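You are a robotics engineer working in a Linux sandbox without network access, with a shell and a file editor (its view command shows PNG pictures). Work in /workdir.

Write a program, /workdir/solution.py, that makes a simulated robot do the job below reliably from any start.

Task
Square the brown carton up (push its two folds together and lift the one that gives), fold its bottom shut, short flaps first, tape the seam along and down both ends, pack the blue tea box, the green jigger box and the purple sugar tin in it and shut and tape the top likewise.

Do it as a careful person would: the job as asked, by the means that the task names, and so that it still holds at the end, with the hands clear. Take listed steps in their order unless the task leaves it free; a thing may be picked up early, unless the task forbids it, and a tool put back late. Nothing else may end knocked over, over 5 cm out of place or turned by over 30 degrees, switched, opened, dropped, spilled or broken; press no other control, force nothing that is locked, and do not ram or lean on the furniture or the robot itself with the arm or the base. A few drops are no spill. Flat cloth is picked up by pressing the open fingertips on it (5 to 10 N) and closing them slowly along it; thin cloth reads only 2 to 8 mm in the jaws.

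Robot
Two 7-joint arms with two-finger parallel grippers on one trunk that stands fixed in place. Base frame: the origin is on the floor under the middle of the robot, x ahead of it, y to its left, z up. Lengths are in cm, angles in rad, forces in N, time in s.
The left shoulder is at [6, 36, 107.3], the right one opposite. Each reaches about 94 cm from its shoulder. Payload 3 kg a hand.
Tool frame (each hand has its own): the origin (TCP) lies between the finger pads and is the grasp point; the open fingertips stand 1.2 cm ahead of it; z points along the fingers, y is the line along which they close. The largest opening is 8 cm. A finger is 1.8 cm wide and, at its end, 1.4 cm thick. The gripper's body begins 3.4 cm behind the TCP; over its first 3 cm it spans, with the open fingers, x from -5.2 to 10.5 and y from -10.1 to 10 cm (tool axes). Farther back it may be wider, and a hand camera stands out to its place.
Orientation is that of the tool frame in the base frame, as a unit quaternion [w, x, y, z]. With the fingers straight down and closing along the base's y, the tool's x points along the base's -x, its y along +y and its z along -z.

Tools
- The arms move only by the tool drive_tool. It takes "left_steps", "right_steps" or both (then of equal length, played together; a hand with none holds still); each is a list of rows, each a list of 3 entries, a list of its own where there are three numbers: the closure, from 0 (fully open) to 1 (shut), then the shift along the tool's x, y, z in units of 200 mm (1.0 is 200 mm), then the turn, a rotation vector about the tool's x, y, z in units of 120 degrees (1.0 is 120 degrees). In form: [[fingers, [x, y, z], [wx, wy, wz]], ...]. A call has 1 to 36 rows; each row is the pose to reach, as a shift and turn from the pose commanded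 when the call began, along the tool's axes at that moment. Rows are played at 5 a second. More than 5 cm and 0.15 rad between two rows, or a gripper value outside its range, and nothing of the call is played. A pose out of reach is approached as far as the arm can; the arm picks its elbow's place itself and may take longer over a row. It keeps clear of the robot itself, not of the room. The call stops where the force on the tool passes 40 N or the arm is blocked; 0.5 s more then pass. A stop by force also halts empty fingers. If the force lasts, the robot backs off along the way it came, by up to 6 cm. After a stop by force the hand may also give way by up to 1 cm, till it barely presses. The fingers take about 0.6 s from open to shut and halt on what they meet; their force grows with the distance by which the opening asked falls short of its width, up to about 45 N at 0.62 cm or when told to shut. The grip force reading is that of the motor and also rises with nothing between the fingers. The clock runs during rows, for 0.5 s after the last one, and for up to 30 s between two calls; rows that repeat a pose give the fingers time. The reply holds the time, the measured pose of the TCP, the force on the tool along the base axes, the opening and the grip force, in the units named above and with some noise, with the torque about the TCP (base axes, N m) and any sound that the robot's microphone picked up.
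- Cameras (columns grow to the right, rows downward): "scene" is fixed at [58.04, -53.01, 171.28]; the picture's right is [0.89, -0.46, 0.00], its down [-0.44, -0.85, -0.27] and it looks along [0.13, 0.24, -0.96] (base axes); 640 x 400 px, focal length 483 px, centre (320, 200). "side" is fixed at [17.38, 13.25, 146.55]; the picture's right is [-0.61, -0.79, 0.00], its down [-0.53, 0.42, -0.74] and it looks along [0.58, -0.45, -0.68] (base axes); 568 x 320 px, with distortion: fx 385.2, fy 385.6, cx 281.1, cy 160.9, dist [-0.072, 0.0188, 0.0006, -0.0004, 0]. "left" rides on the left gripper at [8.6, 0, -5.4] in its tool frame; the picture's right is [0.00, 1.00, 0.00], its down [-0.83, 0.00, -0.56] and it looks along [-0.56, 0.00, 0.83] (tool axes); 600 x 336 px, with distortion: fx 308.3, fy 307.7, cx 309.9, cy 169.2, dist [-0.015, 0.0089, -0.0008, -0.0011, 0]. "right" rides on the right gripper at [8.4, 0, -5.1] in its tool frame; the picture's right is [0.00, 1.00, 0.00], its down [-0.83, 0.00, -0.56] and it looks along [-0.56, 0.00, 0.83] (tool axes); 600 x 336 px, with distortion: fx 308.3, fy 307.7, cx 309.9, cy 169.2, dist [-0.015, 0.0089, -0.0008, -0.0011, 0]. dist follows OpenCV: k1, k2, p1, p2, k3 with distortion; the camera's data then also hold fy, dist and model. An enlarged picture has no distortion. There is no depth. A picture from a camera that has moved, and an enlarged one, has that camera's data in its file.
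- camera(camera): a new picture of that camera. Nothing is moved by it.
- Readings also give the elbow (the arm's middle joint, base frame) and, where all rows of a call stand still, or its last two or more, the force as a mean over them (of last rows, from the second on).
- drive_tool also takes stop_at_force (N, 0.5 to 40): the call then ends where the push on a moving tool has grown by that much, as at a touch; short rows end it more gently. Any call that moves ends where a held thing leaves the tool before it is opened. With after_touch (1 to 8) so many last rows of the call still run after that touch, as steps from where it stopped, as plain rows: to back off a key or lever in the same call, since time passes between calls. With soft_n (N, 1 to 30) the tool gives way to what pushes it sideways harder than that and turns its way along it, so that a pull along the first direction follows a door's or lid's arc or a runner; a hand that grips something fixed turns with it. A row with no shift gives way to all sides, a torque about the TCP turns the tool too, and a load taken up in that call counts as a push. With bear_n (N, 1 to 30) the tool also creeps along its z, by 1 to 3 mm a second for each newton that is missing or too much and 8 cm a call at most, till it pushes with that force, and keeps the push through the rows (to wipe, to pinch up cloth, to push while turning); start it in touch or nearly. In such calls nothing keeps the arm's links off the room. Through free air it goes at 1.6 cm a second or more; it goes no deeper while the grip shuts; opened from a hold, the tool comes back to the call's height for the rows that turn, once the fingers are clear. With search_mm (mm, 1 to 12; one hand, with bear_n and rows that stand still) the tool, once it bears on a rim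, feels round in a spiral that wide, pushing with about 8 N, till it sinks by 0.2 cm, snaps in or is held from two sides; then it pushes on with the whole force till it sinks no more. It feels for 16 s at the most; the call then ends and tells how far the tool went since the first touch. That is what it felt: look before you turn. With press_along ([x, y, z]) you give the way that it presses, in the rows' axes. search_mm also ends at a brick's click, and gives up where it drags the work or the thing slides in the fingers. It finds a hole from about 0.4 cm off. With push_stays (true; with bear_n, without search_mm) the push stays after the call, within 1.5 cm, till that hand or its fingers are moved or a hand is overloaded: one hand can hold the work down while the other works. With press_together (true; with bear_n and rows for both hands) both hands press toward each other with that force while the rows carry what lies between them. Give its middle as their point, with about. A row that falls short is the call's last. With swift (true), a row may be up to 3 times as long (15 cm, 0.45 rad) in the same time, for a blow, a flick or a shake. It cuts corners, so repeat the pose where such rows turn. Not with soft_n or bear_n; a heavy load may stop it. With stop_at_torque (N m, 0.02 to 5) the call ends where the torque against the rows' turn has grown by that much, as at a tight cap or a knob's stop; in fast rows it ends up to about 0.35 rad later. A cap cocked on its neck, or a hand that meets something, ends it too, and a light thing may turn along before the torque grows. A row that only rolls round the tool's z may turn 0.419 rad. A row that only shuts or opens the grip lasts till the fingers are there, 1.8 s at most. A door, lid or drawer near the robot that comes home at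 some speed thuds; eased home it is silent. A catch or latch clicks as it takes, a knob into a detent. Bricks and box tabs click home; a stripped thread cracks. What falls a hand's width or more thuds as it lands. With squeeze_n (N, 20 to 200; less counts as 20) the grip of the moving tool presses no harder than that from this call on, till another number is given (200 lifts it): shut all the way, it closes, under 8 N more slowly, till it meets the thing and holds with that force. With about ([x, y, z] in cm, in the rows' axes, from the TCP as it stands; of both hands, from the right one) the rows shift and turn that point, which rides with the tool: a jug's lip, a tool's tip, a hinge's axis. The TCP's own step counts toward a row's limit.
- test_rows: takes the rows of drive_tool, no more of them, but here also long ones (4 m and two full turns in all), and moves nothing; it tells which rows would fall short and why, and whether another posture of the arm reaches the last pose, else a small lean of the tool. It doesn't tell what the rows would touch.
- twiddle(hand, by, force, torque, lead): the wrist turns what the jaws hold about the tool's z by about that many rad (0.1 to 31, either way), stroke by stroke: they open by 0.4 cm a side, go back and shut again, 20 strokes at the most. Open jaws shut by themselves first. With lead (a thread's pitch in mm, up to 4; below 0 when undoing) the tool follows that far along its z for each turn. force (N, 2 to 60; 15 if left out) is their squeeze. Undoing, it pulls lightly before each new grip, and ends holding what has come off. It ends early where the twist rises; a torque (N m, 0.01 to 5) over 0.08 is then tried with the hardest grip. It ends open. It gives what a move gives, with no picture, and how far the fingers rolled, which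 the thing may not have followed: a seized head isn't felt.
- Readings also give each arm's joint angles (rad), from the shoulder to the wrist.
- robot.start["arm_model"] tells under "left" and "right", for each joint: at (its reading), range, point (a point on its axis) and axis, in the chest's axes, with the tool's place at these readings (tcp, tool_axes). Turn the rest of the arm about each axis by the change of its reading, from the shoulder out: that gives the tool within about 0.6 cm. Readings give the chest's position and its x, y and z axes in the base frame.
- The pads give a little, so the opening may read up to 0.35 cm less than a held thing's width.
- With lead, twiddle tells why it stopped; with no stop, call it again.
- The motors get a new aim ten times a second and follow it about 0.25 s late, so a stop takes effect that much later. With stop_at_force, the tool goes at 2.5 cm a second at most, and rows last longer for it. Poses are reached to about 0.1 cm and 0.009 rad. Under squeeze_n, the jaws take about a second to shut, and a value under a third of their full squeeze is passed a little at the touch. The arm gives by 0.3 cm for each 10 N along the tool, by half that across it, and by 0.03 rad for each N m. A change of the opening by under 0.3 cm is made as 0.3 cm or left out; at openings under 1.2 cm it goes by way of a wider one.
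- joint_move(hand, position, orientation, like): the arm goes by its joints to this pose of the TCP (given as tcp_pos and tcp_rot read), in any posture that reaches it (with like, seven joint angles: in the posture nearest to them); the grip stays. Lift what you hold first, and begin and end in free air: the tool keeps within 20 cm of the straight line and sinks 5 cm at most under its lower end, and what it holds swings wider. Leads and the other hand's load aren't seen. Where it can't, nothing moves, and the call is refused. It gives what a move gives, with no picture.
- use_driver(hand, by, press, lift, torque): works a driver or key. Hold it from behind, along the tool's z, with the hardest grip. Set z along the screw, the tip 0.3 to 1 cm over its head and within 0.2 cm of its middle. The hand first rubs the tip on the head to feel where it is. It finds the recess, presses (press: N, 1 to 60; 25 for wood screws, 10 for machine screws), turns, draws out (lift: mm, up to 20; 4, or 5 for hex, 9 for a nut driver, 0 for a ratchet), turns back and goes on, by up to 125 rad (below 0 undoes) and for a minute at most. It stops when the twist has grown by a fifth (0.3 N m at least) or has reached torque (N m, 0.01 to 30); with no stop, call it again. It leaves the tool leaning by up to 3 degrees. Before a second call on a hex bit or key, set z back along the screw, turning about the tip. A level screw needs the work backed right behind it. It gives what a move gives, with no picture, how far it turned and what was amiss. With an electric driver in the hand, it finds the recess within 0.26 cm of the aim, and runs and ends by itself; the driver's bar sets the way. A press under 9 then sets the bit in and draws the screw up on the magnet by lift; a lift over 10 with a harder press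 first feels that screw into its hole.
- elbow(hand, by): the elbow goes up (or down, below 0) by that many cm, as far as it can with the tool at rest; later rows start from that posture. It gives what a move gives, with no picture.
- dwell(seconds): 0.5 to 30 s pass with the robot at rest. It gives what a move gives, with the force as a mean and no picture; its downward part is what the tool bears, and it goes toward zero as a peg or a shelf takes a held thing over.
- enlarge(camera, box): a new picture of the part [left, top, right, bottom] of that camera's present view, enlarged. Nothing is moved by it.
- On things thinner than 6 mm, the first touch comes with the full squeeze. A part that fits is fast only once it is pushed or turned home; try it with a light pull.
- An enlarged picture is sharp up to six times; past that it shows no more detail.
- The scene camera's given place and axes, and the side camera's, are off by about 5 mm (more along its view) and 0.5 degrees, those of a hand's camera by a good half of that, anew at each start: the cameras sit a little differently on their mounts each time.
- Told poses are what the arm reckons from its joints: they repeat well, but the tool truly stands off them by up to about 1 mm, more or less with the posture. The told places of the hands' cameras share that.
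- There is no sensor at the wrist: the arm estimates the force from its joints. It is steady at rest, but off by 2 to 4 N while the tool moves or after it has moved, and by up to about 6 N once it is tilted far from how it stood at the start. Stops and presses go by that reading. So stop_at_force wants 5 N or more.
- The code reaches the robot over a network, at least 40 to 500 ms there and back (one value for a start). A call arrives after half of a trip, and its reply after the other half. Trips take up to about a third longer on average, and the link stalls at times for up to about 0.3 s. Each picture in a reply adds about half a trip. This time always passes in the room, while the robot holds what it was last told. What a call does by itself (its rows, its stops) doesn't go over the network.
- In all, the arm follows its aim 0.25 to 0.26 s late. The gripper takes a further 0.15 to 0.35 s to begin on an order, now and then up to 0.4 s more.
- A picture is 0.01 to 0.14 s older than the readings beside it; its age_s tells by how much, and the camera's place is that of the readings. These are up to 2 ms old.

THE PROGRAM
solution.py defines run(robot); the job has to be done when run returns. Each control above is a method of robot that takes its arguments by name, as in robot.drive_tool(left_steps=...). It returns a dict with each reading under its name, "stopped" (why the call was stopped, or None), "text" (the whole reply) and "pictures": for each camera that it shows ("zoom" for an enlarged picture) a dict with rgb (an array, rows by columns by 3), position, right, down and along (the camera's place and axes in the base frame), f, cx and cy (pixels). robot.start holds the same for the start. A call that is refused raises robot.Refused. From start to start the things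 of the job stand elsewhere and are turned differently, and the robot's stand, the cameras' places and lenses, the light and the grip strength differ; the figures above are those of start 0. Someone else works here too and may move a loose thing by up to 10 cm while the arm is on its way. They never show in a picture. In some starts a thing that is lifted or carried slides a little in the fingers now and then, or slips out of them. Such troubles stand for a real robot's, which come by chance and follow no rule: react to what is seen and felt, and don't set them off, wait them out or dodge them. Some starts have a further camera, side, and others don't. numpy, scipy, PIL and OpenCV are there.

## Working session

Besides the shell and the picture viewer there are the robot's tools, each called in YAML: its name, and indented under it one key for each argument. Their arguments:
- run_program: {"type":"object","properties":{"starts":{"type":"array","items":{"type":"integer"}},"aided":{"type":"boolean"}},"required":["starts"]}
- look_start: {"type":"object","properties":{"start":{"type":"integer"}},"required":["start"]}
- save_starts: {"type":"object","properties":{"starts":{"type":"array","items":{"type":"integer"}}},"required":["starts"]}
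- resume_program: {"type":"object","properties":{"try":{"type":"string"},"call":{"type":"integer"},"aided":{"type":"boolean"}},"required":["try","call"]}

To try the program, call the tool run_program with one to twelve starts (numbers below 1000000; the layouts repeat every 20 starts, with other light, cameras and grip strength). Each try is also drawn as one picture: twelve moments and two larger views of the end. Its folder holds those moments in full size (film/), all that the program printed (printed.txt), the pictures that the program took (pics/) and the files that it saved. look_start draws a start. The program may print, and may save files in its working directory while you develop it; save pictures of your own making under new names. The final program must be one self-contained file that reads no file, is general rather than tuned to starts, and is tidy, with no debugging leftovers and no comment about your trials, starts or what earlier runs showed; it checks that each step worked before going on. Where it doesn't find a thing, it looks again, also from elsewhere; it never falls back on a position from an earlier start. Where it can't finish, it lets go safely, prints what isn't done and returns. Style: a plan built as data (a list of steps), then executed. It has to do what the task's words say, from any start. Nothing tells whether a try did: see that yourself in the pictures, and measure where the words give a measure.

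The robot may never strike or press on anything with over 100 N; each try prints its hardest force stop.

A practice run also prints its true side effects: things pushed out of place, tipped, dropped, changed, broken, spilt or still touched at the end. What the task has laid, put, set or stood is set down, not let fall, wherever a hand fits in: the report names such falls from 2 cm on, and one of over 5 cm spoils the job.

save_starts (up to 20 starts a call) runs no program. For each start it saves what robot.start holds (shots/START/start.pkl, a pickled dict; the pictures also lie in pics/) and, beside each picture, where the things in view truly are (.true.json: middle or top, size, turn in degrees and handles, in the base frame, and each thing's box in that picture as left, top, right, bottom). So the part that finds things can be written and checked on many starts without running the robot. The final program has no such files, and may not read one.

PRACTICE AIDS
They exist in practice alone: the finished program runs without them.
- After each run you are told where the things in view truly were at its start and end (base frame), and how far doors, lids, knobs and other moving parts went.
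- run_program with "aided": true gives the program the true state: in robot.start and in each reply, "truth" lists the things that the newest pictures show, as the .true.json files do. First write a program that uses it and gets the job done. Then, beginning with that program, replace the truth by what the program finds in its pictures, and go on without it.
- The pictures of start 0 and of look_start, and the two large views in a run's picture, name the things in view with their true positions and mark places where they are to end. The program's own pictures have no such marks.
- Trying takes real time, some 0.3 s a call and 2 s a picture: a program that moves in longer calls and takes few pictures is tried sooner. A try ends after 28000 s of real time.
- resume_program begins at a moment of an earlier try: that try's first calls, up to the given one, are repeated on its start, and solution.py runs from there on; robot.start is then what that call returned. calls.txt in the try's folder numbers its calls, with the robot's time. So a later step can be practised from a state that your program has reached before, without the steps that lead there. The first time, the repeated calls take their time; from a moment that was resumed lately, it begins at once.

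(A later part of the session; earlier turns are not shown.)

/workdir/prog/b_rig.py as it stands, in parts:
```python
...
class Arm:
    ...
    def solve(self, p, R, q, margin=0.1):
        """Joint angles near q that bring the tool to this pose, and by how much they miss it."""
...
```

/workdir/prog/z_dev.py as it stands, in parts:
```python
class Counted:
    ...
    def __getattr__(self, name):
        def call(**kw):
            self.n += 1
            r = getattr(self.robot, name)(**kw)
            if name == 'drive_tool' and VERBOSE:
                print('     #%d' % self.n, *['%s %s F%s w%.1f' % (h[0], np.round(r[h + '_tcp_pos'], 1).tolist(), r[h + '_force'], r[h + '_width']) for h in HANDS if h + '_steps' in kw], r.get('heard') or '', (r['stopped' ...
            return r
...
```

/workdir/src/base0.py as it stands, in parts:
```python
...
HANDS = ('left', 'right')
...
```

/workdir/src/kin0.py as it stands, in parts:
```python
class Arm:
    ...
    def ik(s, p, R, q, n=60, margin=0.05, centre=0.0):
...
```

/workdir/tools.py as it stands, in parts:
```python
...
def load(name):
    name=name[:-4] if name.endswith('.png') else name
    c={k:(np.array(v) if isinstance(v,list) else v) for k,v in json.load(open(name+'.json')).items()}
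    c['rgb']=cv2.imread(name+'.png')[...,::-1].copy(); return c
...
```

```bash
            f.write(json.dumps({'step': k, 'call': robot.n, 'items': {n: P(p) for n, p in job.items.items()}, 'carton': P(job.carton), 'gun': P(job.gun), 'top': job.top,
                                'closure': job.rig.closure, 'aim': {h: [p.tolist(), R.tolist()] for h, (p, R) in job.rig.aim.items()}}) + '\n')
        if k > LAST: break
        print('%d %s (call %d, t=%.0f)' % (k, words, robot.n, job.rig.reply.get('clock', 0)))
        try:
            action(job, *args)
        except Exception as e:
            print('FAILED', k, repr(e), [(f.name, f.lineno) for f in traceback.extract_tb(e.__traceback__)][1:])
            print(job.rig.reply.get('text', '')[:1200])
            break
    for cam in ('scene', 'side'):
        try: robot.camera(camera=cam)
        except robot.Refused: pass
EOF
cat > build <<'EOF'
#!/usr/bin/env python3
"""build [aided|sight|final] [last=N] [from=RUN:STEP] [v]"""
import sys, json, glob
a = sys.argv[1:]; opt = dict(x.split('=') for x in a if '=' in x)
R = lambda n: open('/workdir/prog/%s.py' % n).read()
s = R('a_geom') + R('b_rig') + R('c_aided' if 'aided' in a else 'c_sight') + R('d_job')
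if 'final' in a:
    s += R('e_run')
else:
    state, first = None, 0
    if 'from' in opt:
        run, first = opt['from'].split(':'); first = int(first)
        d = glob.glob('/workdir/runs/%s*' % run)[0]
        state = [j for j in map(json.loads, open(d + '/states.txt')) if j['step'] == first][0]
        print('resume', d, 'call', state['call'])
    s += '\nSTATE = %r\nFIRST, LAST, VERBOSE = %d, %d, %r\n' % (state, first, int(opt.get('last', 99)), 'v' in a) + R('z_dev')
open('/workdir/solution.py', 'w').write(s)
EOF
chmod +x build
cat > dry.py <<'EOF'
"""kinematic dry run: python3 dry.py starts..."""
import sys, pickle, copy, time
import lay
G = {}
for n in ('a_geom', 'b_rig', 'd_job'): exec(compile(open('/workdir/prog/%s.py' % n).read(), n, 'exec'), G)
globals().update({k: v for k, v in G.items() if not k.startswith('__')})
SOFT = ('fingers', 'press on', 'between', 'tape', 'does not go')
def soft_need(c, msg):
    if not c and not any(w in msg for w in SOFT): raise Trouble(msg)
G['need'] = soft_need
BOXES = [((-3.2, 3.2), (-10, 10), (-9.5, -3.4)), ((6.7, 10.5), (-2.1, 2.1), (-7.5, -3.4)), ((-6.5, -3.2), (-2.1, 2.1), (-9, -4.5)), ((-4.5, 4.5), (-4.5, 4.5), (-25, -9.5))]
PTS = np.array([(x, y, z) for bx, by, bz in BOXES for x in np.linspace(*bx, 3) for y in np.linspace(*by, 5) for z in np.linspace(*bz, 4)])
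def boxdist(P):
    return min(np.linalg.norm(np.maximum(np.abs(P - np.mean(b, 1)) - np.diff(b, axis=1)[:, 0] / 2, 0), axis=1).min() for b in BOXES)
class Fake:
    class Refused(Exception): pass
    def __init__(s, k):
        s.start = pickle.load(open('/workdir/shots/%d/start.pkl' % k, 'rb')); s.r = dict(s.start); s.r['stopped'] = None
        chest = np.array(s.start['chest position']); s.arm = {h: Arm(s.start['arm_model'][h], chest) for h in HANDS}
        s.q = {h: np.array(s.start[h + '_joint angles']) for h in HANDS}; s.cmd = {}
        for h in HANDS:
            w, x, y, z = s.start[h + '_tcp_rot']; s.cmd[h] = (np.array(s.start[h + '_tcp_pos']), Rotation.from_quat([x, y, z, w]).as_matrix())
        s.reset(); s.calls = s.rows = 0
    def reset(s): s.worst = (0,); s.gap = (99,); s.low = (99,); s.margin = (9,); s.spare = (99,)
    def dwell(s, seconds): return s.r
    def drive_tool(s, **kw):
        s.calls += 1; base = dict(s.cmd); hs = [h for h in HANDS if h + '_steps' in kw]
        line = [f.f_lineno for f in frames() if f.f_code.co_filename == 'd_job']
        for i in range(len(kw[hs[0] + '_steps'])):
            s.rows += 1
            for h in hs:
                g, d, w = kw[h + '_steps'][i]; p0, R0 = base[h]
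                p, R = p0 + R0 @ np.array(d) * 20, R0 @ spin(np.array(w) * math.radians(120)); s.cmd[h] = (p, R); A = s.arm[h]
                q = s.q[h] + .03 * ((A.low + A.high) / 2 - s.q[h]) * np.array([1, 0, 1, 0, 1, 0, 0])
                s.q[h], m = A.solve(p, R, q, .03)
                s.worst = max(s.worst, (round(m, 2), h, line, np.round(s.q[h], 2).tolist())); s.spare = min(s.spare, (round(A.spare(p, R), 1), h, line))
                mg = np.minimum(s.q[h] - A.low, A.high - s.q[h]); s.margin = min(s.margin, (round(mg.min(), 2), h, 'q%d' % (mg.argmin() + 1), line))
                s.low = min(s.low, (round((p + PTS @ R.T)[:, 2].min() - 74, 1), h, line))
                x, y, z, w = Rotation.from_matrix(R).as_quat()
                s.r.update({h + '_tcp_pos': p.tolist(), h + '_tcp_rot': [w, x, y, z], h + '_joint angles': s.q[h].tolist(), h + '_width': 8 * (1 - g)})
            (pl, Rl), (pr, Rr) = s.cmd['left'], s.cmd['right']
            if np.linalg.norm(pl - pr) < 45: s.gap = min(s.gap, (round(boxdist((pl + PTS @ Rl.T - pr) @ Rr), 1), line))
        return s.r
def frames():
    f = sys._getframe()
    while f: yield f; f = f.f_back
class FakeSight:
    def __init__(s, rig): pass
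    def item(s, name, near=None, hand=None):
        if near: return near
        t = T[name]; return Place(*t['centre'][:2], 0 if name == TIN else t['yaw'])
    def gun(s, near=None): return near or Place(*T.get('teal tape gun', {'centre': [80, -62]})['centre'][:2], 10)
    def flat(s, near=None): return near or Place(*T['brown carton']['centre'][:2], T['brown carton']['yaw'])
    def tube(s, near): return near
    def standing(s, near, *a, **k): return near
G['Sight'] = FakeSight; Job.check_hold = lambda s: None
Job.squeeze = lambda s, free: 33 if s.rig.aim['right'][0][2] < 76 else 0
Rig.bear = lambda s, hands, *a, **k: dict.fromkeys(hands, 0.)
take0, set0 = Job.take, Job.set_down
def take(s, name, *a, **k):
    g = take0(s, name, *a, **k); print('     take', name, s.items[name], g.hand, 'turn', g.turn, 'skew', g.skew, 'pitch', g.pitch, 'roll', g.roll, 'back', g.back, end=' '); return g
def set_down(s, place): print('->', place); set0(s, place)
Job.take, Job.set_down = take, set_down
opt = dict(a.split('=') for a in sys.argv[1:] if '=' in a)
for k in [int(a) for a in sys.argv[1:] if a.isdigit()]:
    T = lay.truth(k); r = Fake(k); job = Job(r); print('START', k)
    for i, (words, action, *args) in enumerate(PLAN[:int(opt.get('last', 99)) + 1]):
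        r.reset(); t = time.time()
        try: action(job, *args)
        except Trouble as e: print('  TROUBLE', i, words, e); break
        if 'v' in sys.argv or r.worst[0] > .15 or r.gap[0] < 3 or r.low[0] < 1:
            print('  %d %s: miss' % (i, words), r.worst if r.worst[0] > .15 else '-', 'gap', r.gap, 'low', r.low, 'margin', r.margin, 'spare', r.spare, '%.0fs' % (time.time() - t))
    print('  calls', r.calls, 'rows', r.rows)
EOF
python3 dry.py 7 v 2>&1 | sed 's/np.float64//g'
```

```text
START 7
  0 find the carton and the things: miss - gap ((20.7), [121]) low ((34.8), 'left', [121]) margin ((0.47), 'right', 'q4', [121]) spare (26.9, 'left', [121]) 0s
     take green jigger box (76.80, 15.20, 19.0 deg) left turn 0 skew 0 pitch 0 roll 0 back 0 -> (61.00, 21.50, 0.0 deg)
     take purple sugar tin (66.30, 5.70, 0.0 deg) left turn 0 skew 0 pitch 0 roll 0 back 0 -> (82.00, 21.50, 0.0 deg)
     take blue tea box (75.60, -5.80, 95.0 deg) left turn 0 skew 0 pitch -10 roll 0 back 0 -> (72.00, 21.50, 0.0 deg)
  1 set the things aside: miss - gap (99,) low ((4.2), 'left', [195, 221]) margin ((0.43), 'left', 'q2', [173, 218]) spare (0.5, 'left', [173, 218]) 0s
  2 square the carton up: miss - gap ((7.8), [308]) low ((-1.3), 'left', [309]) margin ((0.47), 'right', 'q4', [243, 259, 285]) spare (8.6, 'left', [299]) 0s
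  3 stand the carton bottom up: miss ((15.9), 'left', [341], [-0.67, 1.68, 1.25, 1.51, -2.83, -0.55, -0.92]) gap ((19.9), [335]) low ((2.5), 'left', [321, 337]) margin ((0.03), 'left', 'q2', [321, 337]) spare (11.1, 'right', [340]) 0s
  4 fold the bottom's short flaps: miss ((5.87), 'left', [353], [-0.52, 0.85, 0.98, 1.61, -2.83, -0.55, -1.53]) gap ((5.6), [355]) low ((15.2), 'left', [355]) margin ((0.03), 'left', 'q5', [353]) spare (16.4, 'right', [353]) 0s
  5 turn the seam ahead: miss ((19.02), 'left', [368], [-1.5, 0.06, 1.62, 2.31, -2.83, -0.55, -3.01]) gap ((22.3), [370]) low ((24.9), 'left', [368]) margin ((0.03), 'left', 'q5', [368]) spare (16.3, 'right', [369]) 0s
  6 fold the bottom's long flaps: miss ((29.49), 'left', [381, 408], [-1.14, 0.2, 1.43, 2.21, -2.83, -0.55, -1.92]) gap ((0.8), [415]) low ((14.6), 'left', [415]) margin ((0.03), 'left', 'q5', [381, 408]) spare (5.1, 'left', [381, 408]) 1s
  7 take the tape gun: miss - gap ((6.4), [503]) low ((6.3), 'right', [513]) margin ((0.47), 'right', 'q4', [503]) spare (4.7, 'right', [513]) 0s
  8 tape the bottom: miss ((19.34), 'left', [570], [-0.16, 0.65, 0.49, 1.52, -2.83, -0.55, -1.89]) gap ((1.4), [560]) low ((14.0), 'right', [539, 566]) margin ((0.03), 'left', 'q5', [530, 563]) spare (5.9, 'left', [531, 552]) 1s
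  9 put the tape gun back: miss ((18.54), 'left', [525], [-0.16, 0.59, 0.47, 1.6, -2.83, -0.55, -2.0]) gap ((23.3), [521]) low ((6.1), 'right', [523]) margin ((0.03), 'left', 'q5', [525]) spare (3.8, 'right', [525]) 0s
  10 turn the carton over: miss ((48.55), 'left', [433], [-0.14, 1.17, 1.02, 1.01, -2.83, -0.55, -3.62]) gap ((17.5), [433]) low ((0.8), 'left', [434]) margin ((0.03), 'left', 'q5', [321, 432]) spare (2.7, 'left', [431]) 1s
  11 bend the top's long flaps out: miss ((17.52), 'left', [381, 448], [0.39, 0.67, 0.03, 1.43, -2.83, -0.55, 1.41]) gap ((0.0), [449]) low ((11.6), 'left', [450]) margin ((0.03), 'left', 'q5', [381, 448]) spare (6.3, 'left', [449]) 1s
  12 bend the top's short flaps out: miss ((17.08), 'left', [381, 448], [0.48, 0.69, -0.01, 1.41, -2.83, -0.55, 1.38]) gap ((1.0), [381, 448]) low ((11.8), 'left', [450]) margin ((0.03), 'left', 'q5', [381, 448]) spare (-1.2, 'right', [381, 448]) 1s
  TROUBLE 13 pack the blue tea box no hand can get at the blue tea box
  calls 150 rows 1475
```

```bash
cd /workdir && cat src/kin0.py; grep -h "joint" runs/0[34]*/printed.txt | head -12 | cut -c1-260
```

```text
class Arm:
    """Joint model of one arm."""
    def __init__(s, model, chest):
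        s.q0 = np.array(model['at']); s.lo, s.hi = np.array(model['range']).T
        s.pt = np.array(model['point']) + chest; s.ax = np.array(model['axis']); s.ax /= np.linalg.norm(s.ax, axis=1)[:, None]
        s.tcp = np.array(model['tcp']) + chest
        u, _, vt = np.linalg.svd(np.array(model['tool_axes']).T); s.R0 = u @ vt
        s.K = np.array([[[0, -a[2], a[1]], [a[2], 0, -a[0]], [-a[1], a[0], 0]] for a in s.ax]); s.K2 = s.K @ s.K
    def fk(s, q):
        d = q - s.q0; E = np.eye(3) + np.sin(d)[:, None, None] * s.K + (1 - np.cos(d))[:, None, None] * s.K2
        R = np.eye(3); t = np.zeros(3); P = np.empty((7, 3)); A = np.empty((7, 3))
        for i in range(7):
            P[i] = R @ s.pt[i] + t; A[i] = R @ s.ax[i]
            R = R @ E[i]; t = P[i] - R @ s.pt[i]
        return R @ s.tcp + t, R @ s.R0, P, A
    def ik(s, p, R, q, n=60, margin=0.05, centre=0.0):
        q = np.array(q, float); lo, hi = s.lo + margin, s.hi - margin; mid = (lo + hi) / 2
        for it in range(n):
            pc, Rc, P, A = s.fk(q)
            e = np.r_[(p - pc) / 30, rv(R @ Rc.T)]
            if np.linalg.norm(e) < 1e-3 and (not centre or it > n * 0.6): break
            J = np.vstack([(np.cross(A, pc - P) / 30).T, A.T])
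            free = np.ones(7)
            for _ in range(2):
                Jf = J * free; Ji = Jf.T @ np.linalg.inv(Jf @ Jf.T + 2e-3 * np.eye(6))
                dq = Ji @ e
                if centre and it < n * 0.6:
                    u = (q - mid) / (hi - lo) * 2
                    dq += (np.eye(7) - Ji @ Jf) @ (-centre * u ** 5 * free)
                blocked = ((q <= lo) & (dq < 0)) | ((q >= hi) & (dq > 0))
                if not blocked.any(): break
                free[blocked] = 0
            q = np.clip(q + dq * min(1, 0.4 / max(1e-9, np.abs(dq).max())), lo, hi)
        pc, Rc, _, _ = s.fk(q)
        return q, np.linalg.norm(p - pc) + 30 * np.linalg.norm(rv(R @ Rc.T))
left_joint angles: [0.271, 0.92, 0.417, 1.744, -0.38, -0.417, -2.782]
left_joint angles: [0.271, 0.92, 0.417, 1.744, -0.38, -0.417, -2.782]
left_joint angles: [0.183, 0.96, 0.497, 1.716, -0.536, -0.401, -2.81]
left_joint angles: [0.183, 0.96, 0.497, 1.716, -0.536, -0.401, -2.81]
left_joint angles: [0.112, 1.005, 0.576, 1.676, -0.668, -0.353, -2.838]
left_joint angles: [0.112, 1.005, 0.576, 1.676, -0.668, -0.353, -2.838]
left_joint angles: [0.009, 1.075, 0.698, 1.646, -0.819, -0.291, -2.876]
left_joint angles: [0.009, 1.075, 0.698, 1.646, -0.819, -0.291, -2.876]
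left_joint angles: [-0.045, 1.134, 0.785, 1.609, -0.911, -0.223, -2.929]
left_joint angles: [-0.045, 1.134, 0.785, 1.609, -0.911, -0.223, -2.929]
left_joint angles: [-0.124, 1.222, 0.909, 1.593, -0.991, -0.14, -3.019]
left_joint angles: [-0.124, 1.222, 0.909, 1.593, -0.991, -0.14, -3.019]
```

```bash
cd /workdir && python3 - <<'EOF'
s = open('dry.py').read()
s = s.replace('''                q = s.q[h] + .03 * ((A.low + A.high) / 2 - s.q[h]) * np.array([1, 0, 1, 0, 1, 0, 0])
                s.q[h], m = A.solve(p, R, q, .03)
''', '''                s.q[h], m = lay.ARM[h].ik(p, R, s.q[h], n=16, margin=.03, centre=.05)
                if 'rows' in sys.argv: print('       ', h, np.round(p, 1), np.round(s.q[h], 2), round(m, 1), line)
''')
open('dry.py','w').write(s)
EOF
python3 dry.py 7 v 2>&1 | sed 's/np.float64//g' | cut -c1-250
```

```text
START 7
  0 find the carton and the things: miss - gap ((20.7), [121]) low ((34.8), 'left', [121]) margin ((0.47), 'right', 'q4', [121]) spare (26.9, 'left', [121]) 0s
     take green jigger box (76.80, 15.20, 19.0 deg) left turn 0 skew 0 pitch 0 roll 0 back 0 -> (61.00, 21.50, 0.0 deg)
     take purple sugar tin (66.30, 5.70, 0.0 deg) left turn 0 skew 0 pitch 0 roll 0 back 0 -> (82.00, 21.50, 0.0 deg)
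     take blue tea box (75.60, -5.80, 95.0 deg) left turn 0 skew 0 pitch -10 roll 0 back 0 -> (72.00, 21.50, 0.0 deg)
  1 set the things aside: miss - gap (99,) low ((4.2), 'left', [195, 221]) margin ((0.4), 'left', 'q2', [173, 218]) spare (0.5, 'left', [173, 218]) 1s
  2 square the carton up: miss - gap ((7.8), [308]) low ((-1.3), 'left', [309]) margin ((0.47), 'right', 'q4', [243, 259, 285]) spare (8.6, 'left', [299]) 1s
  3 stand the carton bottom up: miss ((10.36), 'left', [341], [-0.67, 1.68, 1.25, 1.51, -2.83, -0.55, -0.92]) gap ((19.9), [335]) low ((2.5), 'left', [321, 337]) margin ((0.03), 'left', 'q2', [321, 337]) spare (11.1, 'right', [340]) 1s
  4 fold the bottom's short flaps: miss ((8.0), 'left', [353], [-0.52, 0.85, 0.98, 1.61, -2.83, -0.55, -1.53]) gap ((5.6), [355]) low ((15.2), 'left', [355]) margin ((0.03), 'left', 'q5', [353]) spare (16.4, 'right', [353]) 0s
  5 turn the seam ahead: miss ((17.8), 'left', [368], [-0.96, -0.15, 1.0, 2.36, -2.83, -0.55, -3.32]) gap ((22.3), [370]) low ((24.9), 'left', [368]) margin ((0.03), 'left', 'q5', [368]) spare (16.3, 'right', [369]) 0s
  6 fold the bottom's long flaps: miss ((41.38), 'left', [381, 408], [-1.04, 0.24, 1.48, 2.16, -2.83, -0.55, -1.48]) gap ((0.8), [415]) low ((14.6), 'left', [415]) margin ((0.03), 'left', 'q5', [381, 408]) spare (5.1, 'left', [381, 408]) 1s
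  7 take the tape gun: miss - gap ((6.4), [503]) low ((6.3), 'right', [513]) margin ((0.48), 'right', 'q4', [503]) spare (4.7, 'right', [513]) 0s
  8 tape the bottom: miss ((26.4), 'left', [570], [-0.16, 0.65, 0.48, 1.52, -2.83, -0.55, -1.89]) gap ((1.4), [560]) low ((14.0), 'right', [539, 566]) margin ((0.03), 'left', 'q5', [530, 563]) spare (5.9, 'left', [531, 552]) 1s
  9 put the tape gun back: miss ((33.57), 'left', [525], [1.83, -0.25, -1.56, 2.25, -2.83, -0.55, -2.57]) gap ((23.3), [521]) low ((6.1), 'right', [523]) margin ((0.03), 'left', 'q5', [525]) spare (3.8, 'right', [525]) 0s
  10 turn the carton over: miss ((69.71), 'left', [431], [2.83, -1.01, -2.52, 1.04, -2.83, -0.55, -3.62]) gap ((17.5), [433]) low ((0.8), 'left', [434]) margin ((0.03), 'left', 'q1', [321, 432]) spare (2.7, 'left', [431]) 1s
  11 bend the top's long flaps out: miss ((34.48), 'left', [450], [2.83, -0.94, -2.48, 1.57, -2.83, -0.55, 1.02]) gap ((0.0), [449]) low ((11.6), 'left', [450]) margin ((0.03), 'left', 'q1', [381, 448]) spare (6.3, 'left', [449]) 1s
  12 bend the top's short flaps out: miss ((34.11), 'left', [450], [2.83, -0.69, -2.41, 1.89, -2.83, -0.55, -3.53]) gap ((1.0), [381, 448]) low ((11.8), 'left', [450]) margin ((0.03), 'left', 'q1', [381, 448]) spare (-1.2, 'right', [381, 448]) 1s
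  TROUBLE 13 pack the blue tea box no hand can get at the blue tea box
  calls 150 rows 1475
```

```bash
cd /workdir && python3 dry.py 7 v rows last=3 2>&1 | sed 's/np.float64//g' | awk '/2 square/{f=1} f' | grep left | awk 'NR%3==1' | cut -c1-150; python3 - <<'EOF'
import pickle,numpy as np
S=pickle.load(open('shots/7/start.pkl','rb')); m=S['arm_model']['left']
for k in m: print(k, np.round(m[k],2).tolist())
EOF
```

```text
  2 square the carton up: miss - gap ((7.8), [308]) low ((-1.3), 'left', [309]) margin ((0.47), 'right', 'q4', [243, 259, 285]) spare (8.6, 'left', [2
        left [63.6  4.6 99. ] [-0.64  0.66  1.15  2.02 -0.1   0.52 -1.3 ] 0.0 [335]
        left [63.6  4.7 99. ] [-0.67  0.7   1.19  2.02 -0.19  0.52 -1.51] 0.0 [335]
        left [63.6  4.8 99. ] [-0.7   0.74  1.22  2.02 -0.27  0.53 -1.72] 0.0 [335]
        left [63.6  5.  99. ] [-0.73  0.79  1.25  2.02 -0.36  0.55 -1.92] 0.0 [335]
        left [63.6  5.1 99. ] [-0.75  0.83  1.28  2.02 -0.44  0.56 -2.13] 0.0 [335]
        left [63.5  5.2 99. ] [-0.77  0.88  1.3   2.01 -0.53  0.59 -2.34] 0.0 [335]
        left [63.5  5.3 99. ] [-0.79  0.94  1.34  2.   -0.62  0.62 -2.55] 0.0 [335]
        left [63.5  5.4 99. ] [-0.81  1.    1.37  2.   -0.71  0.65 -2.75] 0.0 [335]
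        left [63.5  5.5 99. ] [-0.82  1.08  1.41  1.99 -0.81  0.7  -2.96] 0.0 [335]
        left [63.5  5.6 99. ] [-0.84  1.16  1.45  1.98 -0.92  0.76 -3.17] 0.0 [335]
        left [63.5  5.7 99. ] [-0.85  1.25  1.49  1.97 -1.01  0.82 -3.38] 0.0 [335]
        left [63.5  5.8 99. ] [-0.85  1.33  1.53  1.96 -1.1   0.88 -3.61] 0.0 [335]
        left [63.   4.2 94.1] [-0.91  1.7   1.47  2.05 -1.49  0.64 -3.62] 2.1 [336]
        left [62.5  2.5 89.1] [-0.83  1.7   1.21  2.   -1.68  0.06 -3.62] 5.8 [336]
        left [62.7 -0.9 82.3] [-0.43  1.7   1.1   1.27 -2.7  -0.55 -2.5 ] 0.5 [336]
        left [62.8 -1.6 82.3] [-0.4   1.7   1.1   1.25 -2.68 -0.55 -2.5 ] 0.5 [321, 337]
        left [62.9 -2.3 82.3] [-0.38  1.7   1.09  1.23 -2.67 -0.55 -2.51] 0.5 [321, 337]
        left [62.9 -2.5 85.5] [-0.38  1.61  1.06  1.29 -2.56 -0.55 -2.53] 0.0 [338]
        left [63.4 -2.  88.9] [-0.44  1.57  1.17  1.32 -2.83 -0.55 -1.95] 2.3 [338]
        left [64.1 -1.5 91.1] [-0.48  1.55  1.2   1.38 -2.83 -0.55 -1.62] 5.4 [338]
        left [64.7 -1.1 91.1] [-0.5   1.6   1.23  1.39 -2.83 -0.55 -1.35] 7.8 [338]
        left [65.4 -0.6 90.9] [-0.52  1.68  1.28  1.4  -2.83 -0.55 -1.09] 9.1 [338]
        left [65.8 -0.2 90.5] [-0.53  1.7   1.29  1.39 -2.83 -0.55 -0.78] 8.8 [338]
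        left [65.8 -0.2 87.6] [-0.48  1.7   1.23  1.33 -2.78 -0.55 -0.86] 9.1 [339]
        left [65.8  0.  87.2] [-0.49  1.7   1.22  1.34 -2.76 -0.55 -0.87] 9.3 [339]
        left [65.8  0.7 87.2] [-0.51  1.7   1.22  1.35 -2.78 -0.55 -0.87] 9.3 [339]
        left [65.5  3.2 87.9] [-0.58  1.7   1.24  1.41 -2.83 -0.55 -0.82] 9.5 [340]
        left [65.1  5.7 90.8] [-0.66  1.59  1.22  1.52 -2.83 -0.55 -0.97] 10.3 [341]
        left [64.7  6.4 94.2] [-0.6   1.31  1.14  1.54 -2.83 -0.55 -1.15] 10.2 [341]
        left [64.3  7.2 97.6] [-0.57  1.08  1.07  1.58 -2.83 -0.55 -1.34] 9.5 [341]
        left [ 63.8   7.9 101. ] [-0.52  0.85  0.99  1.61 -2.83 -0.55 -1.53] 8.0 [341]
at [0.47, -0.11, 0.12, 2.24, 0.01, 1.01, 0.58]
range [[-2.86, 2.86], [-1.73, 1.73], [-2.86, 2.86], [0.1, 3.04], [-2.86, 2.86], [-0.58, 3.12], [-3.65, 2.08]]
point [[6.0, 36.0, 0.0], [6.0, 36.0, 0.0], [2.91, 37.58, 31.41], [9.72, 33.01, 32.31], [40.45, 12.65, 18.77], [40.45, 12.65, 18.77], [47.8, 7.82, 8.06]]
axis [[0.0, 0.0, -1.0], [0.46, 0.89, 0.0], [0.1, -0.05, -0.99], [0.56, 0.83, 0.01], [-0.71, 0.46, 0.53], [0.55, 0.84, 0.0], [0.0, -0.0, 1.0]]Traceback (most recent call last):
  File "<stdin>", line 3, in <module>
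    return _wrapfunc(a, 'round', decimals=decimals, out=out)
    return _wrapit(obj, method, *args, **kwds)
    result = getattr(arr, method)(*args, **kwds)
numpy._core._exceptions._UFuncOutputCastingError: Cannot cast ufunc 'multiply' output from dtype('float64') to dtype('bool') with casting rule 'same_kind'
```

```bash
cd /workdir && python3 - <<'EOF'
s = open('prog/z_dev.py').read()
s = s.replace("""            if name == 'drive_tool' and VERBOSE:
                print('     #%d' % self.n,""", """            if name in ('drive_tool', 'joint_move'):
                with open('log.txt', 'a') as f:
                    import sys, json
                    fr, where = sys._getframe(1), []
                    while fr: where.append(fr.f_code.co_name); fr = fr.f_back
                    f.write(json.dumps({'n': self.n, 'where': [w for w in where[::-1] if w not in ('run', '<module>', 'play') and w[0] != '_' and w != 'run_path'], 'hands': [h for h in HANDS if h + '_steps' in kw or kw.get('hand') == h], 'heard': r.get('heard'), 'stopped': r['stopped'], 'clock': r.get('clock'),
                                        **{k: v for k, v in r.items() if k.startswith(HANDS)}}) + '\\n')
            if name == 'drive_tool' and VERBOSE:
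                print('     #%d' % self.n,""")
open('prog/z_dev.py','w').write(s)
EOF
cat > log.py <<'EOF'
"""log.py RUN from to [q]"""
import sys, json, glob, numpy as np
d = glob.glob('/workdir/runs/%s*' % sys.argv[1])[0]
for j in map(json.loads, open(d + '/log.txt')):
    if int(sys.argv[2]) <= j['n'] <= int(sys.argv[3]):
        hs = [h for h in j['hands'] if h in sys.argv or not ('left' in sys.argv or 'right' in sys.argv)]
        if hs: print(j['n'], '/'.join(j['where'][-3:]), *['| %s %s ' % (h[0], ' '.join('%.1f' % v for v in j[h + '_tcp_pos'])) + ('q ' + ' '.join('%.2f' % v for v in j[h + '_joint angles']) if 'q' in sys.argv else 'F %s w%.2f' % (' '.join('%.0f' % v for v in j[h + '_force']), j[h + '_width'])) for h in hs], j['heard'] or '', (j['stopped'] or '')[:50])
EOF
./build aided last=6
```

```text
(no output)
```

run_program:
  starts: [7]
  aided: true

```text
start 7: the program ran to its end; ended at 160 s after 75 calls; force stops 0; side effects: none; picture: runs/050_start7/film.png
truly, at the start (base frame, cm): brown carton middle [65.2, -26.4, 74.2], turned -83.0 degrees; blue tea box middle [75.6, -5.8, 76.1], turned 95.0 degrees; brown carton inside top [60.8, -27.0, 80.8], turned -83.0 degrees; green jigger box middle [76.8, 15.2, 76.1], turned 19.0 degrees; purple sugar tin middle [66.3, 5.7, 76.0], turned 93.0 degrees; brown carton left bottom flap middle [56.9, -24.5, 74.8], turned to 0.0 degrees (shut 90.0, open 0.0); brown carton front bottom flap middle [56.9, -27.5, 74.2], turned to 0.0 degrees (shut 90.0, open 0.0); brown carton back bottom flap middle [58.6, -40.4, 75.0], turned to 0.0 degrees (shut 90.0, open 0.0); brown carton left wall middle [64.8, -23.4, 74.8], turned to 2.0 degrees (shut 90.0, open 0.0); brown carton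 right bottom flap middle [59.4, -43.3, 74.4], turned to -0.0 degrees (shut 90.0, open 0.0); brown carton back wall middle [66.9, -39.3, 75.0], turned to 178.0 degrees (shut 90.0, open 0.0); brown carton right wall middle [67.3, -42.3, 74.4], turned to 2.0 degrees (shut 90.0, open 0.0); brown carton left top flap middle [72.8, -22.4, 74.8], turned to 0.0 degrees (shut 90.0, open 0.0); brown carton front top flap middle [73.5, -25.3, 74.2], turned to 0.0 degrees (shut 90.0, open 0.0); brown carton back top flap middle [75.2, -38.2, 75.0], turned to 0.0 degrees (shut 90.0, open 0.0)
truly, at the end (base frame, cm): brown carton middle [66.2, -14.9, 74.2], turned -83.0 degrees; blue tea box middle [71.9, 21.7, 76.1], turned 0.0 degrees; brown carton inside top [61.7, -15.4, 80.8], turned -83.0 degrees; green jigger box middle [61.0, 21.6, 76.1], turned 0.0 degrees; purple sugar tin middle [82.0, 21.5, 76.0], turned 94.0 degrees; brown carton right wall middle [67.5, -25.7, 80.7], turned to 79.9 degrees (shut 90.0, open 0.0); brown carton back wall middle [66.4, -17.2, 87.3], turned to 100.1 degrees (shut 90.0, open 0.0); brown carton left wall middle [65.2, -6.4, 80.8], turned to 79.9 degrees (shut 90.0, open 0.0); brown carton right bottom flap middle [59.5, -26.6, 80.7], turned to -0.0 degrees (shut 90.0, open 0.0); brown carton right top flap middle [75.4, -24.7, 80.7], turned to -0.0 degrees (shut 90.0, open 0.0); brown carton left bottom flap middle [57.2, -7.4, 80.8], turned to 0.0 degrees (shut 90.0, open 0.0); brown carton back bottom flap middle [58.1, -18.1, 87.3], turned to 0.0 degrees (shut 90.0, open 0.0); brown carton left top flap middle [73.1, -5.5, 80.8], turned to 0.0 degrees (shut 90.0, open 0.0); brown carton back top flap middle [74.8, -16.2, 87.3],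 turned to 0.0 degrees (shut 90.0, open 0.0); brown carton front bottom flap middle [57.9, -15.9, 74.2], turned to 0.0 degrees (shut 90.0, open 0.0); brown carton front top flap middle [74.5, -13.9, 74.2], turned to 0.0 degrees (shut 90.0, open 0.0)
truly, parts that move: brown carton left bottom flap turns from 90 (shut) to 0 (open) degrees: 0 at the start, 0 to 0 on the way, 0 at the end; brown carton front bottom flap turns from 90 (shut) to 0 (open) degrees: 0 at the start, 0 to 0 on the way, 0 at the end; brown carton back bottom flap turns from 90 (shut) to 0 (open) degrees: 0 at the start, 0 to 0 on the way, 0 at the end; brown carton left wall turns from 90 (shut) to 0 (open) degrees: 2 at the start, 2 to 135 on the way, 79.9 at the end; brown carton right bottom flap turns from 90 (shut) to 0 (open) degrees: -0 at the start, -0 to -0 on the way, -0 at the end; brown carton back wall turns from 90 (shut) to 0 (open) degrees: 178 at the start, 45 to 178 on the way, 100.1 at the end; brown carton right wall turns from 90 (shut) to 0 (open) degrees: 2 at the start, 2 to 135 on the way, 79.9 at the end; brown carton left top flap turns from 90 (shut) to 0 (open) degrees: 0 at the start, 0 to 0 on the way, 0 at the end
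0 find the carton and the things (call 0, t=0)
   flat (65.20, -26.40, -83.0 deg) expected None
1 set the things aside (call 5, t=3)
2 square the carton up (call 48, t=97)
   flat (65.20, -26.40, -83.0 deg) expected (65.20, -26.40, -83.0 deg)
   flat (66.00, -13.40, -83.0 deg) expected (65.77, -13.02, -83.0 deg)
   flat (66.00, -13.40, -83.0 deg) expected (66.00, -13.40, -83.0 deg)
   flat (66.20, -14.90, -83.0 deg) expected (66.00, -13.40, -83.0 deg)
3 stand the carton bottom up (call 71, t=149)
FAILED 3 Trouble('an arm fell short of its aim') [('stand_up', 715), ('both', 271), ('play', 260), ('need', 128)]
clock: 159.1
left_tcp_pos: [63.21, 2.42, 94.79]
left_tcp_rot: [0.244, 0.654, -0.627, 0.346]
left_force: [-2.1, -0.4, -0.1]
left_torque: [0.03, -0.05, 0.27]
left_width: 5.17
left_gripper_force: 0.1
left_joint angles: [-0.855, 1.726, 1.529, 1.991, -1.459, 0.756, -3.648]
left_elbow: [32.71, 54.09, 102.01]
left hand out of reach, approached as far as the arm can: row 3 (row 3: joint 2, 7 at its end (1 is at the shoulder); short by 0.9 cm and 0.07 rad)
right_tcp_pos: [67.69, -32.16, 94.12]
right_tcp_rot: [-0.297, 0.559, 0.697, 0.337]
right_force: [0.6, -0.6, -3.8]
right_torque: [0.26, 0.0, -0.09]
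right_width: 5.21
right_gripper_force: 0.0
right_joint angles: [-0.065, 0.513, -0.124, 1.796, 1.002, 1.332, 0.654]
right_elbow: [28.48, -38.5, 130.8]
left joints allow a turn about the tool's z of: [0.0, -6.283]
right joints allow a turn about the tool's z of: [1.396, -4.363]
chest position: [0.01, -0.01, 107.3]
chest axes: [[1.0, 0.0001, 0.0], [-0.0001, 1.0, 0.0], [0.0, 0.0, 1.0]]
```

```bash
cd /workdir && cut -c1-220 runs/022*/printed.txt | tail -22; tail -32 runs/022*/solution.py; python3 log.py 050 48 75
```

```text
push 1.53 [-10.03, 1.35] [23.53, 1.62] [-6.6 32.6  7. ] [  6.  -30.9  -1.1] [3.0] [3.0] ([65.6, -26.6, 74.2], 0)
12 [-10.13, 1.35] [23.14, 3.9] [-2.2 22.4  3.3] [  2.9 -21.7  -1.6] [14.1] [14.1] ([65.6, -26.5, 74.2], 0)
30 [-10.52, 2.8] [22.49, 6.21] [ 0.   8.  -0.5] [ 1.6 -6.1 -1.2] [20.8] [20.8] ([65.3, -26.3, 75.5], 1)
120 [-4.52, 14.26] [14.79, 12.9] [-1.6  2.8 -0.7] [ 0.6 -2.9 -2.8] [59.5] [120.5] ([65.8, -29.8, 80.9], 45)
135 [-3.09, 15.55] [12.96, 13.4] [-3.1  7.1  0.9] [ 1.8 -4.7 -3.1] [45.0] [135.0] ([65.9, -30.5, 81.6], 52)
  stopped: stopped in row 6 (left hand): the force on the tool passed its limit at 40 N (the readings are from after the 
148 [-3.74, 15.93] [12.23, 13.48] [-4.2  3.5 -0.8] [ 3.6 -3.4 -3.5] [45.0] [135.0] ([66.0, -29.5, 81.8], 54)
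== a t=28 bb=0 fb=0 lb=0 rb=-0 bt=0 ft=0 lt=0 rt=-0 bw=45 lw=135 rw=135 | carton [66.0, -29.5, 81.8] -84.0 54 
120 [-4.55, 14.29] [14.79, 12.88] [-1.7  1.1 -0.9] [ 1.3  0.  -2.5] [59.4] [120.6] ([65.7, -29.9, 80.9], 45)
down [-10.67, 1.96] [10.78, 13.59] [-1.3  1.7 -1.3] [ 2.6 -2.4 -2.9] [77.6] [102.4] ([65.4, -28.1, 74.8], 4)
off [-14.69, 2.02] [12.73, 13.5] [-1.1  0.2 -1. ] [ 1.4  0.4 -1.5] [89.3] [89.3] ([65.4, -28.1, 74.2], 0)
== b t=40 bb=0 fb=0 lb=0 rb=-0 bt=0 ft=0 lt=0 rt=-0 bw=91 lw=89 rw=89 | carton [65.4, -28.1, 74.2] -83.0 0 
    c = vec(65.2,-26.4,74.0); ex = rot(Z,-83) @ X; ey = np.cross(Z, ex)
    def W(x,y,z): return c + x*ex + y*ey + z*Z
    loc = lambda p: [round(float(a),2) for a in ((p-c)@ex, p[2]-74)]
    def rep(tag):
        w = walls(b); print(tag, loc(b.meas('left')[0]), loc(b.meas('right')[0]), b.force('left'), b.force('right'), [round(min(a,180-a),1) for a in w[0][:1]], w[0][:1], w[1:]); return w
    def finger(s, x, z, tilt=0, gap=0, up=.3):
        R = rot(ey, s*tilt) @ frame(-Z, x=s*ex); return W(x,0,z) - R @ vec(-.9-gap,0,1.24-up), R
    F = lambda: (b.force('right') - b.force('left')) @ ex / 2
    def pose(th, roll, pre, tl, tr, lift=0):
        t, r = math.radians(th), math.radians(roll); gap = .35*min(1, th/50)
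        A = (9.5 - 19*math.cos(r), .35+19*math.sin(r)); C = (9.5+13*math.cos(t-r), .35+13*math.sin(t-r))
        return finger(-1, A[0]+pre, A[1]+lift, tl, gap, np.interp(th,[15,50],[.27,.8])), finger(1, C[0]-pre, C[1]+lift, tr, gap, np.interp(th,[15,50],[.65,.8]))
    def sweep(P, tag='', **kw):
        b.play({'left':[p[0] for p in P], 'right':[p[1] for p in P]}, **kw)
        if tag: rep(tag)
    b.grip = {'left': .35, 'right': .35}
    sweep([pose(2,0,-.7,0,0,15), pose(2,0,-.7,0,0,1)]); sweep([pose(2,0,-.7,0,0)], step=.3)
    P = 1.2
    for k in range(3):
        sweep([pose(2,0,P,0,0)], step=.3)
        if k < 2: P += (33 - F()) * .04
    rep('push %.2f' % P)
    def level(th): t = math.radians(th); return math.degrees(math.atan2(13*math.sin(t), 19+13*math.cos(t)))
    def roll(th): return level(th)*np.interp(th,[12,50],[0,1]) + np.interp(th,[100,148],[0,15])
    def nom(th): return pose(th, roll(th), np.interp(th,[6,15,30,45],[P,.9,.3,0]), np.interp(th,[30,110,148],[0,28,39]), np.interp(th,[30,110],[0,10]))
    sweep([nom(a) for a in range(3,13)], '12'); sweep([nom(a) for a in range(14,31,2)], '30')
    sweep([nom(a) for a in range(33,121,3)], '120'); sweep([nom(a) for a in range(123,136,3)], '135'); sweep([nom(a) for a in range(138,149,2)], '148')
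    state(b,'a')
    sweep([nom(a) for a in range(144,119,-4)], '120')
    sweep([pose(120-24*k, roll(120)+(6-roll(120))*k, 0, 31+9*min(1,2*k)-5*max(0,2*k-1), 10) for k in np.linspace(.1,1,10)], 'down')
    b.play({'left': [(b.cmd['left'][0]-ex*4,)], 'right': [(b.cmd['right'][0]+ex*2,), ]}, step=.4); rep('off')
    b.play({'left': [(b.cmd['left'][0]-ex*4+Z*20,)], 'right': [(b.cmd['right'][0]+ex*4+Z*10,), ]}); state(b,'b')
48 make_room/rest/travel | l 46.0 30.0 105.9 F -0 0 -1 w7.39  
49 lay_out/drag/travel | r 66.0 -32.8 87.2 F -1 -0 -1 w4.01  
50 square_up/lay_out/drag | r 66.0 -32.9 80.3 F 1 -0 -1 w4.01  
52 square_up/lay_out/drag | r 66.0 -32.8 77.2 F 2 0 -1 w4.01  
53 square_up/lay_out/drag | r 66.0 -32.8 76.4 F -3 -0 12 w4.01  
54 square_up/lay_out/drag | r 66.7 -19.5 76.4 F -0 -5 9 w4.01  
55 lay_out/drag/rise | r 66.5 -19.5 88.0 F -0 0 -3 w4.01  
57 square_up/travel | l 64.4 -1.9 88.2 F -0 1 -1 w5.17 | r 69.0 -37.8 88.4 F -0 0 -3 w5.21  
58 square_up/both | l 64.4 -1.8 80.2 F 0 0 2 w5.17 | r 69.0 -37.9 80.5 F 2 -0 -1 w5.21  
60 square_up/both | l 64.4 -1.8 76.6 F -0 1 1 w5.17 | r 69.0 -37.9 76.8 F 1 1 -2 w5.21  
61 square_up/both | l 64.4 -1.8 75.3 F -1 2 3 w5.17 | r 69.0 -37.9 75.4 F 1 0 -1 w5.21  
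62 square_up/both | l 64.8 -3.3 75.2 F -3 19 8 w5.17 | r 68.8 -36.6 75.5 F 4 -19 -2 w5.21  
63 square_up/both | l 65.0 -3.3 75.3 F -3 30 9 w5.17 | r 68.8 -36.7 75.5 F 6 -28 -3 w5.21  
64 square_up/both | l 65.0 -3.3 75.3 F -4 33 10 w5.17 | r 68.8 -36.7 75.5 F 6 -32 -3 w5.21  
65 square_up/both | l 64.5 -3.0 76.5 F -1 10 -1 w5.17 | r 68.7 -35.8 80.2 F 3 -8 -1 w5.19  
66 square_up/both | l 65.5 -10.3 89.3 F -3 9 2 w5.17 | r 67.6 -26.3 87.4 F 1 -9 -0 w5.21  
67 square_up/both | l 65.2 -9.1 88.1 F -2 1 0 w5.17 | r 67.8 -28.1 86.9 F 2 0 -3 w5.21  
68 square_up/both | l 64.5 -2.8 75.8 F -2 3 -2 w5.17 | r 67.3 -24.1 87.6 F 2 -4 -1 w5.21  
69 square_up | l 64.1 1.1 75.8 F -2 1 -1 w5.17 | r 67.5 -26.1 87.6 F 1 1 -2 w5.21  
70 square_up | l 63.6 4.1 98.9 F -0 -0 -1 w5.17 | r 67.8 -29.1 99.0 F 0 0 -4 w5.21  
72 stand_up/travel | l 63.7 3.9 98.9 F -2 0 0 w5.17 | r 68.5 -33.7 99.0 F 3 0 -3 w5.21  
73 stand_up/both | l 63.2 2.4 94.8 F -2 -0 -0 w5.17 | r 67.7 -32.2 94.1 F 1 -1 -4 w5.21  
```

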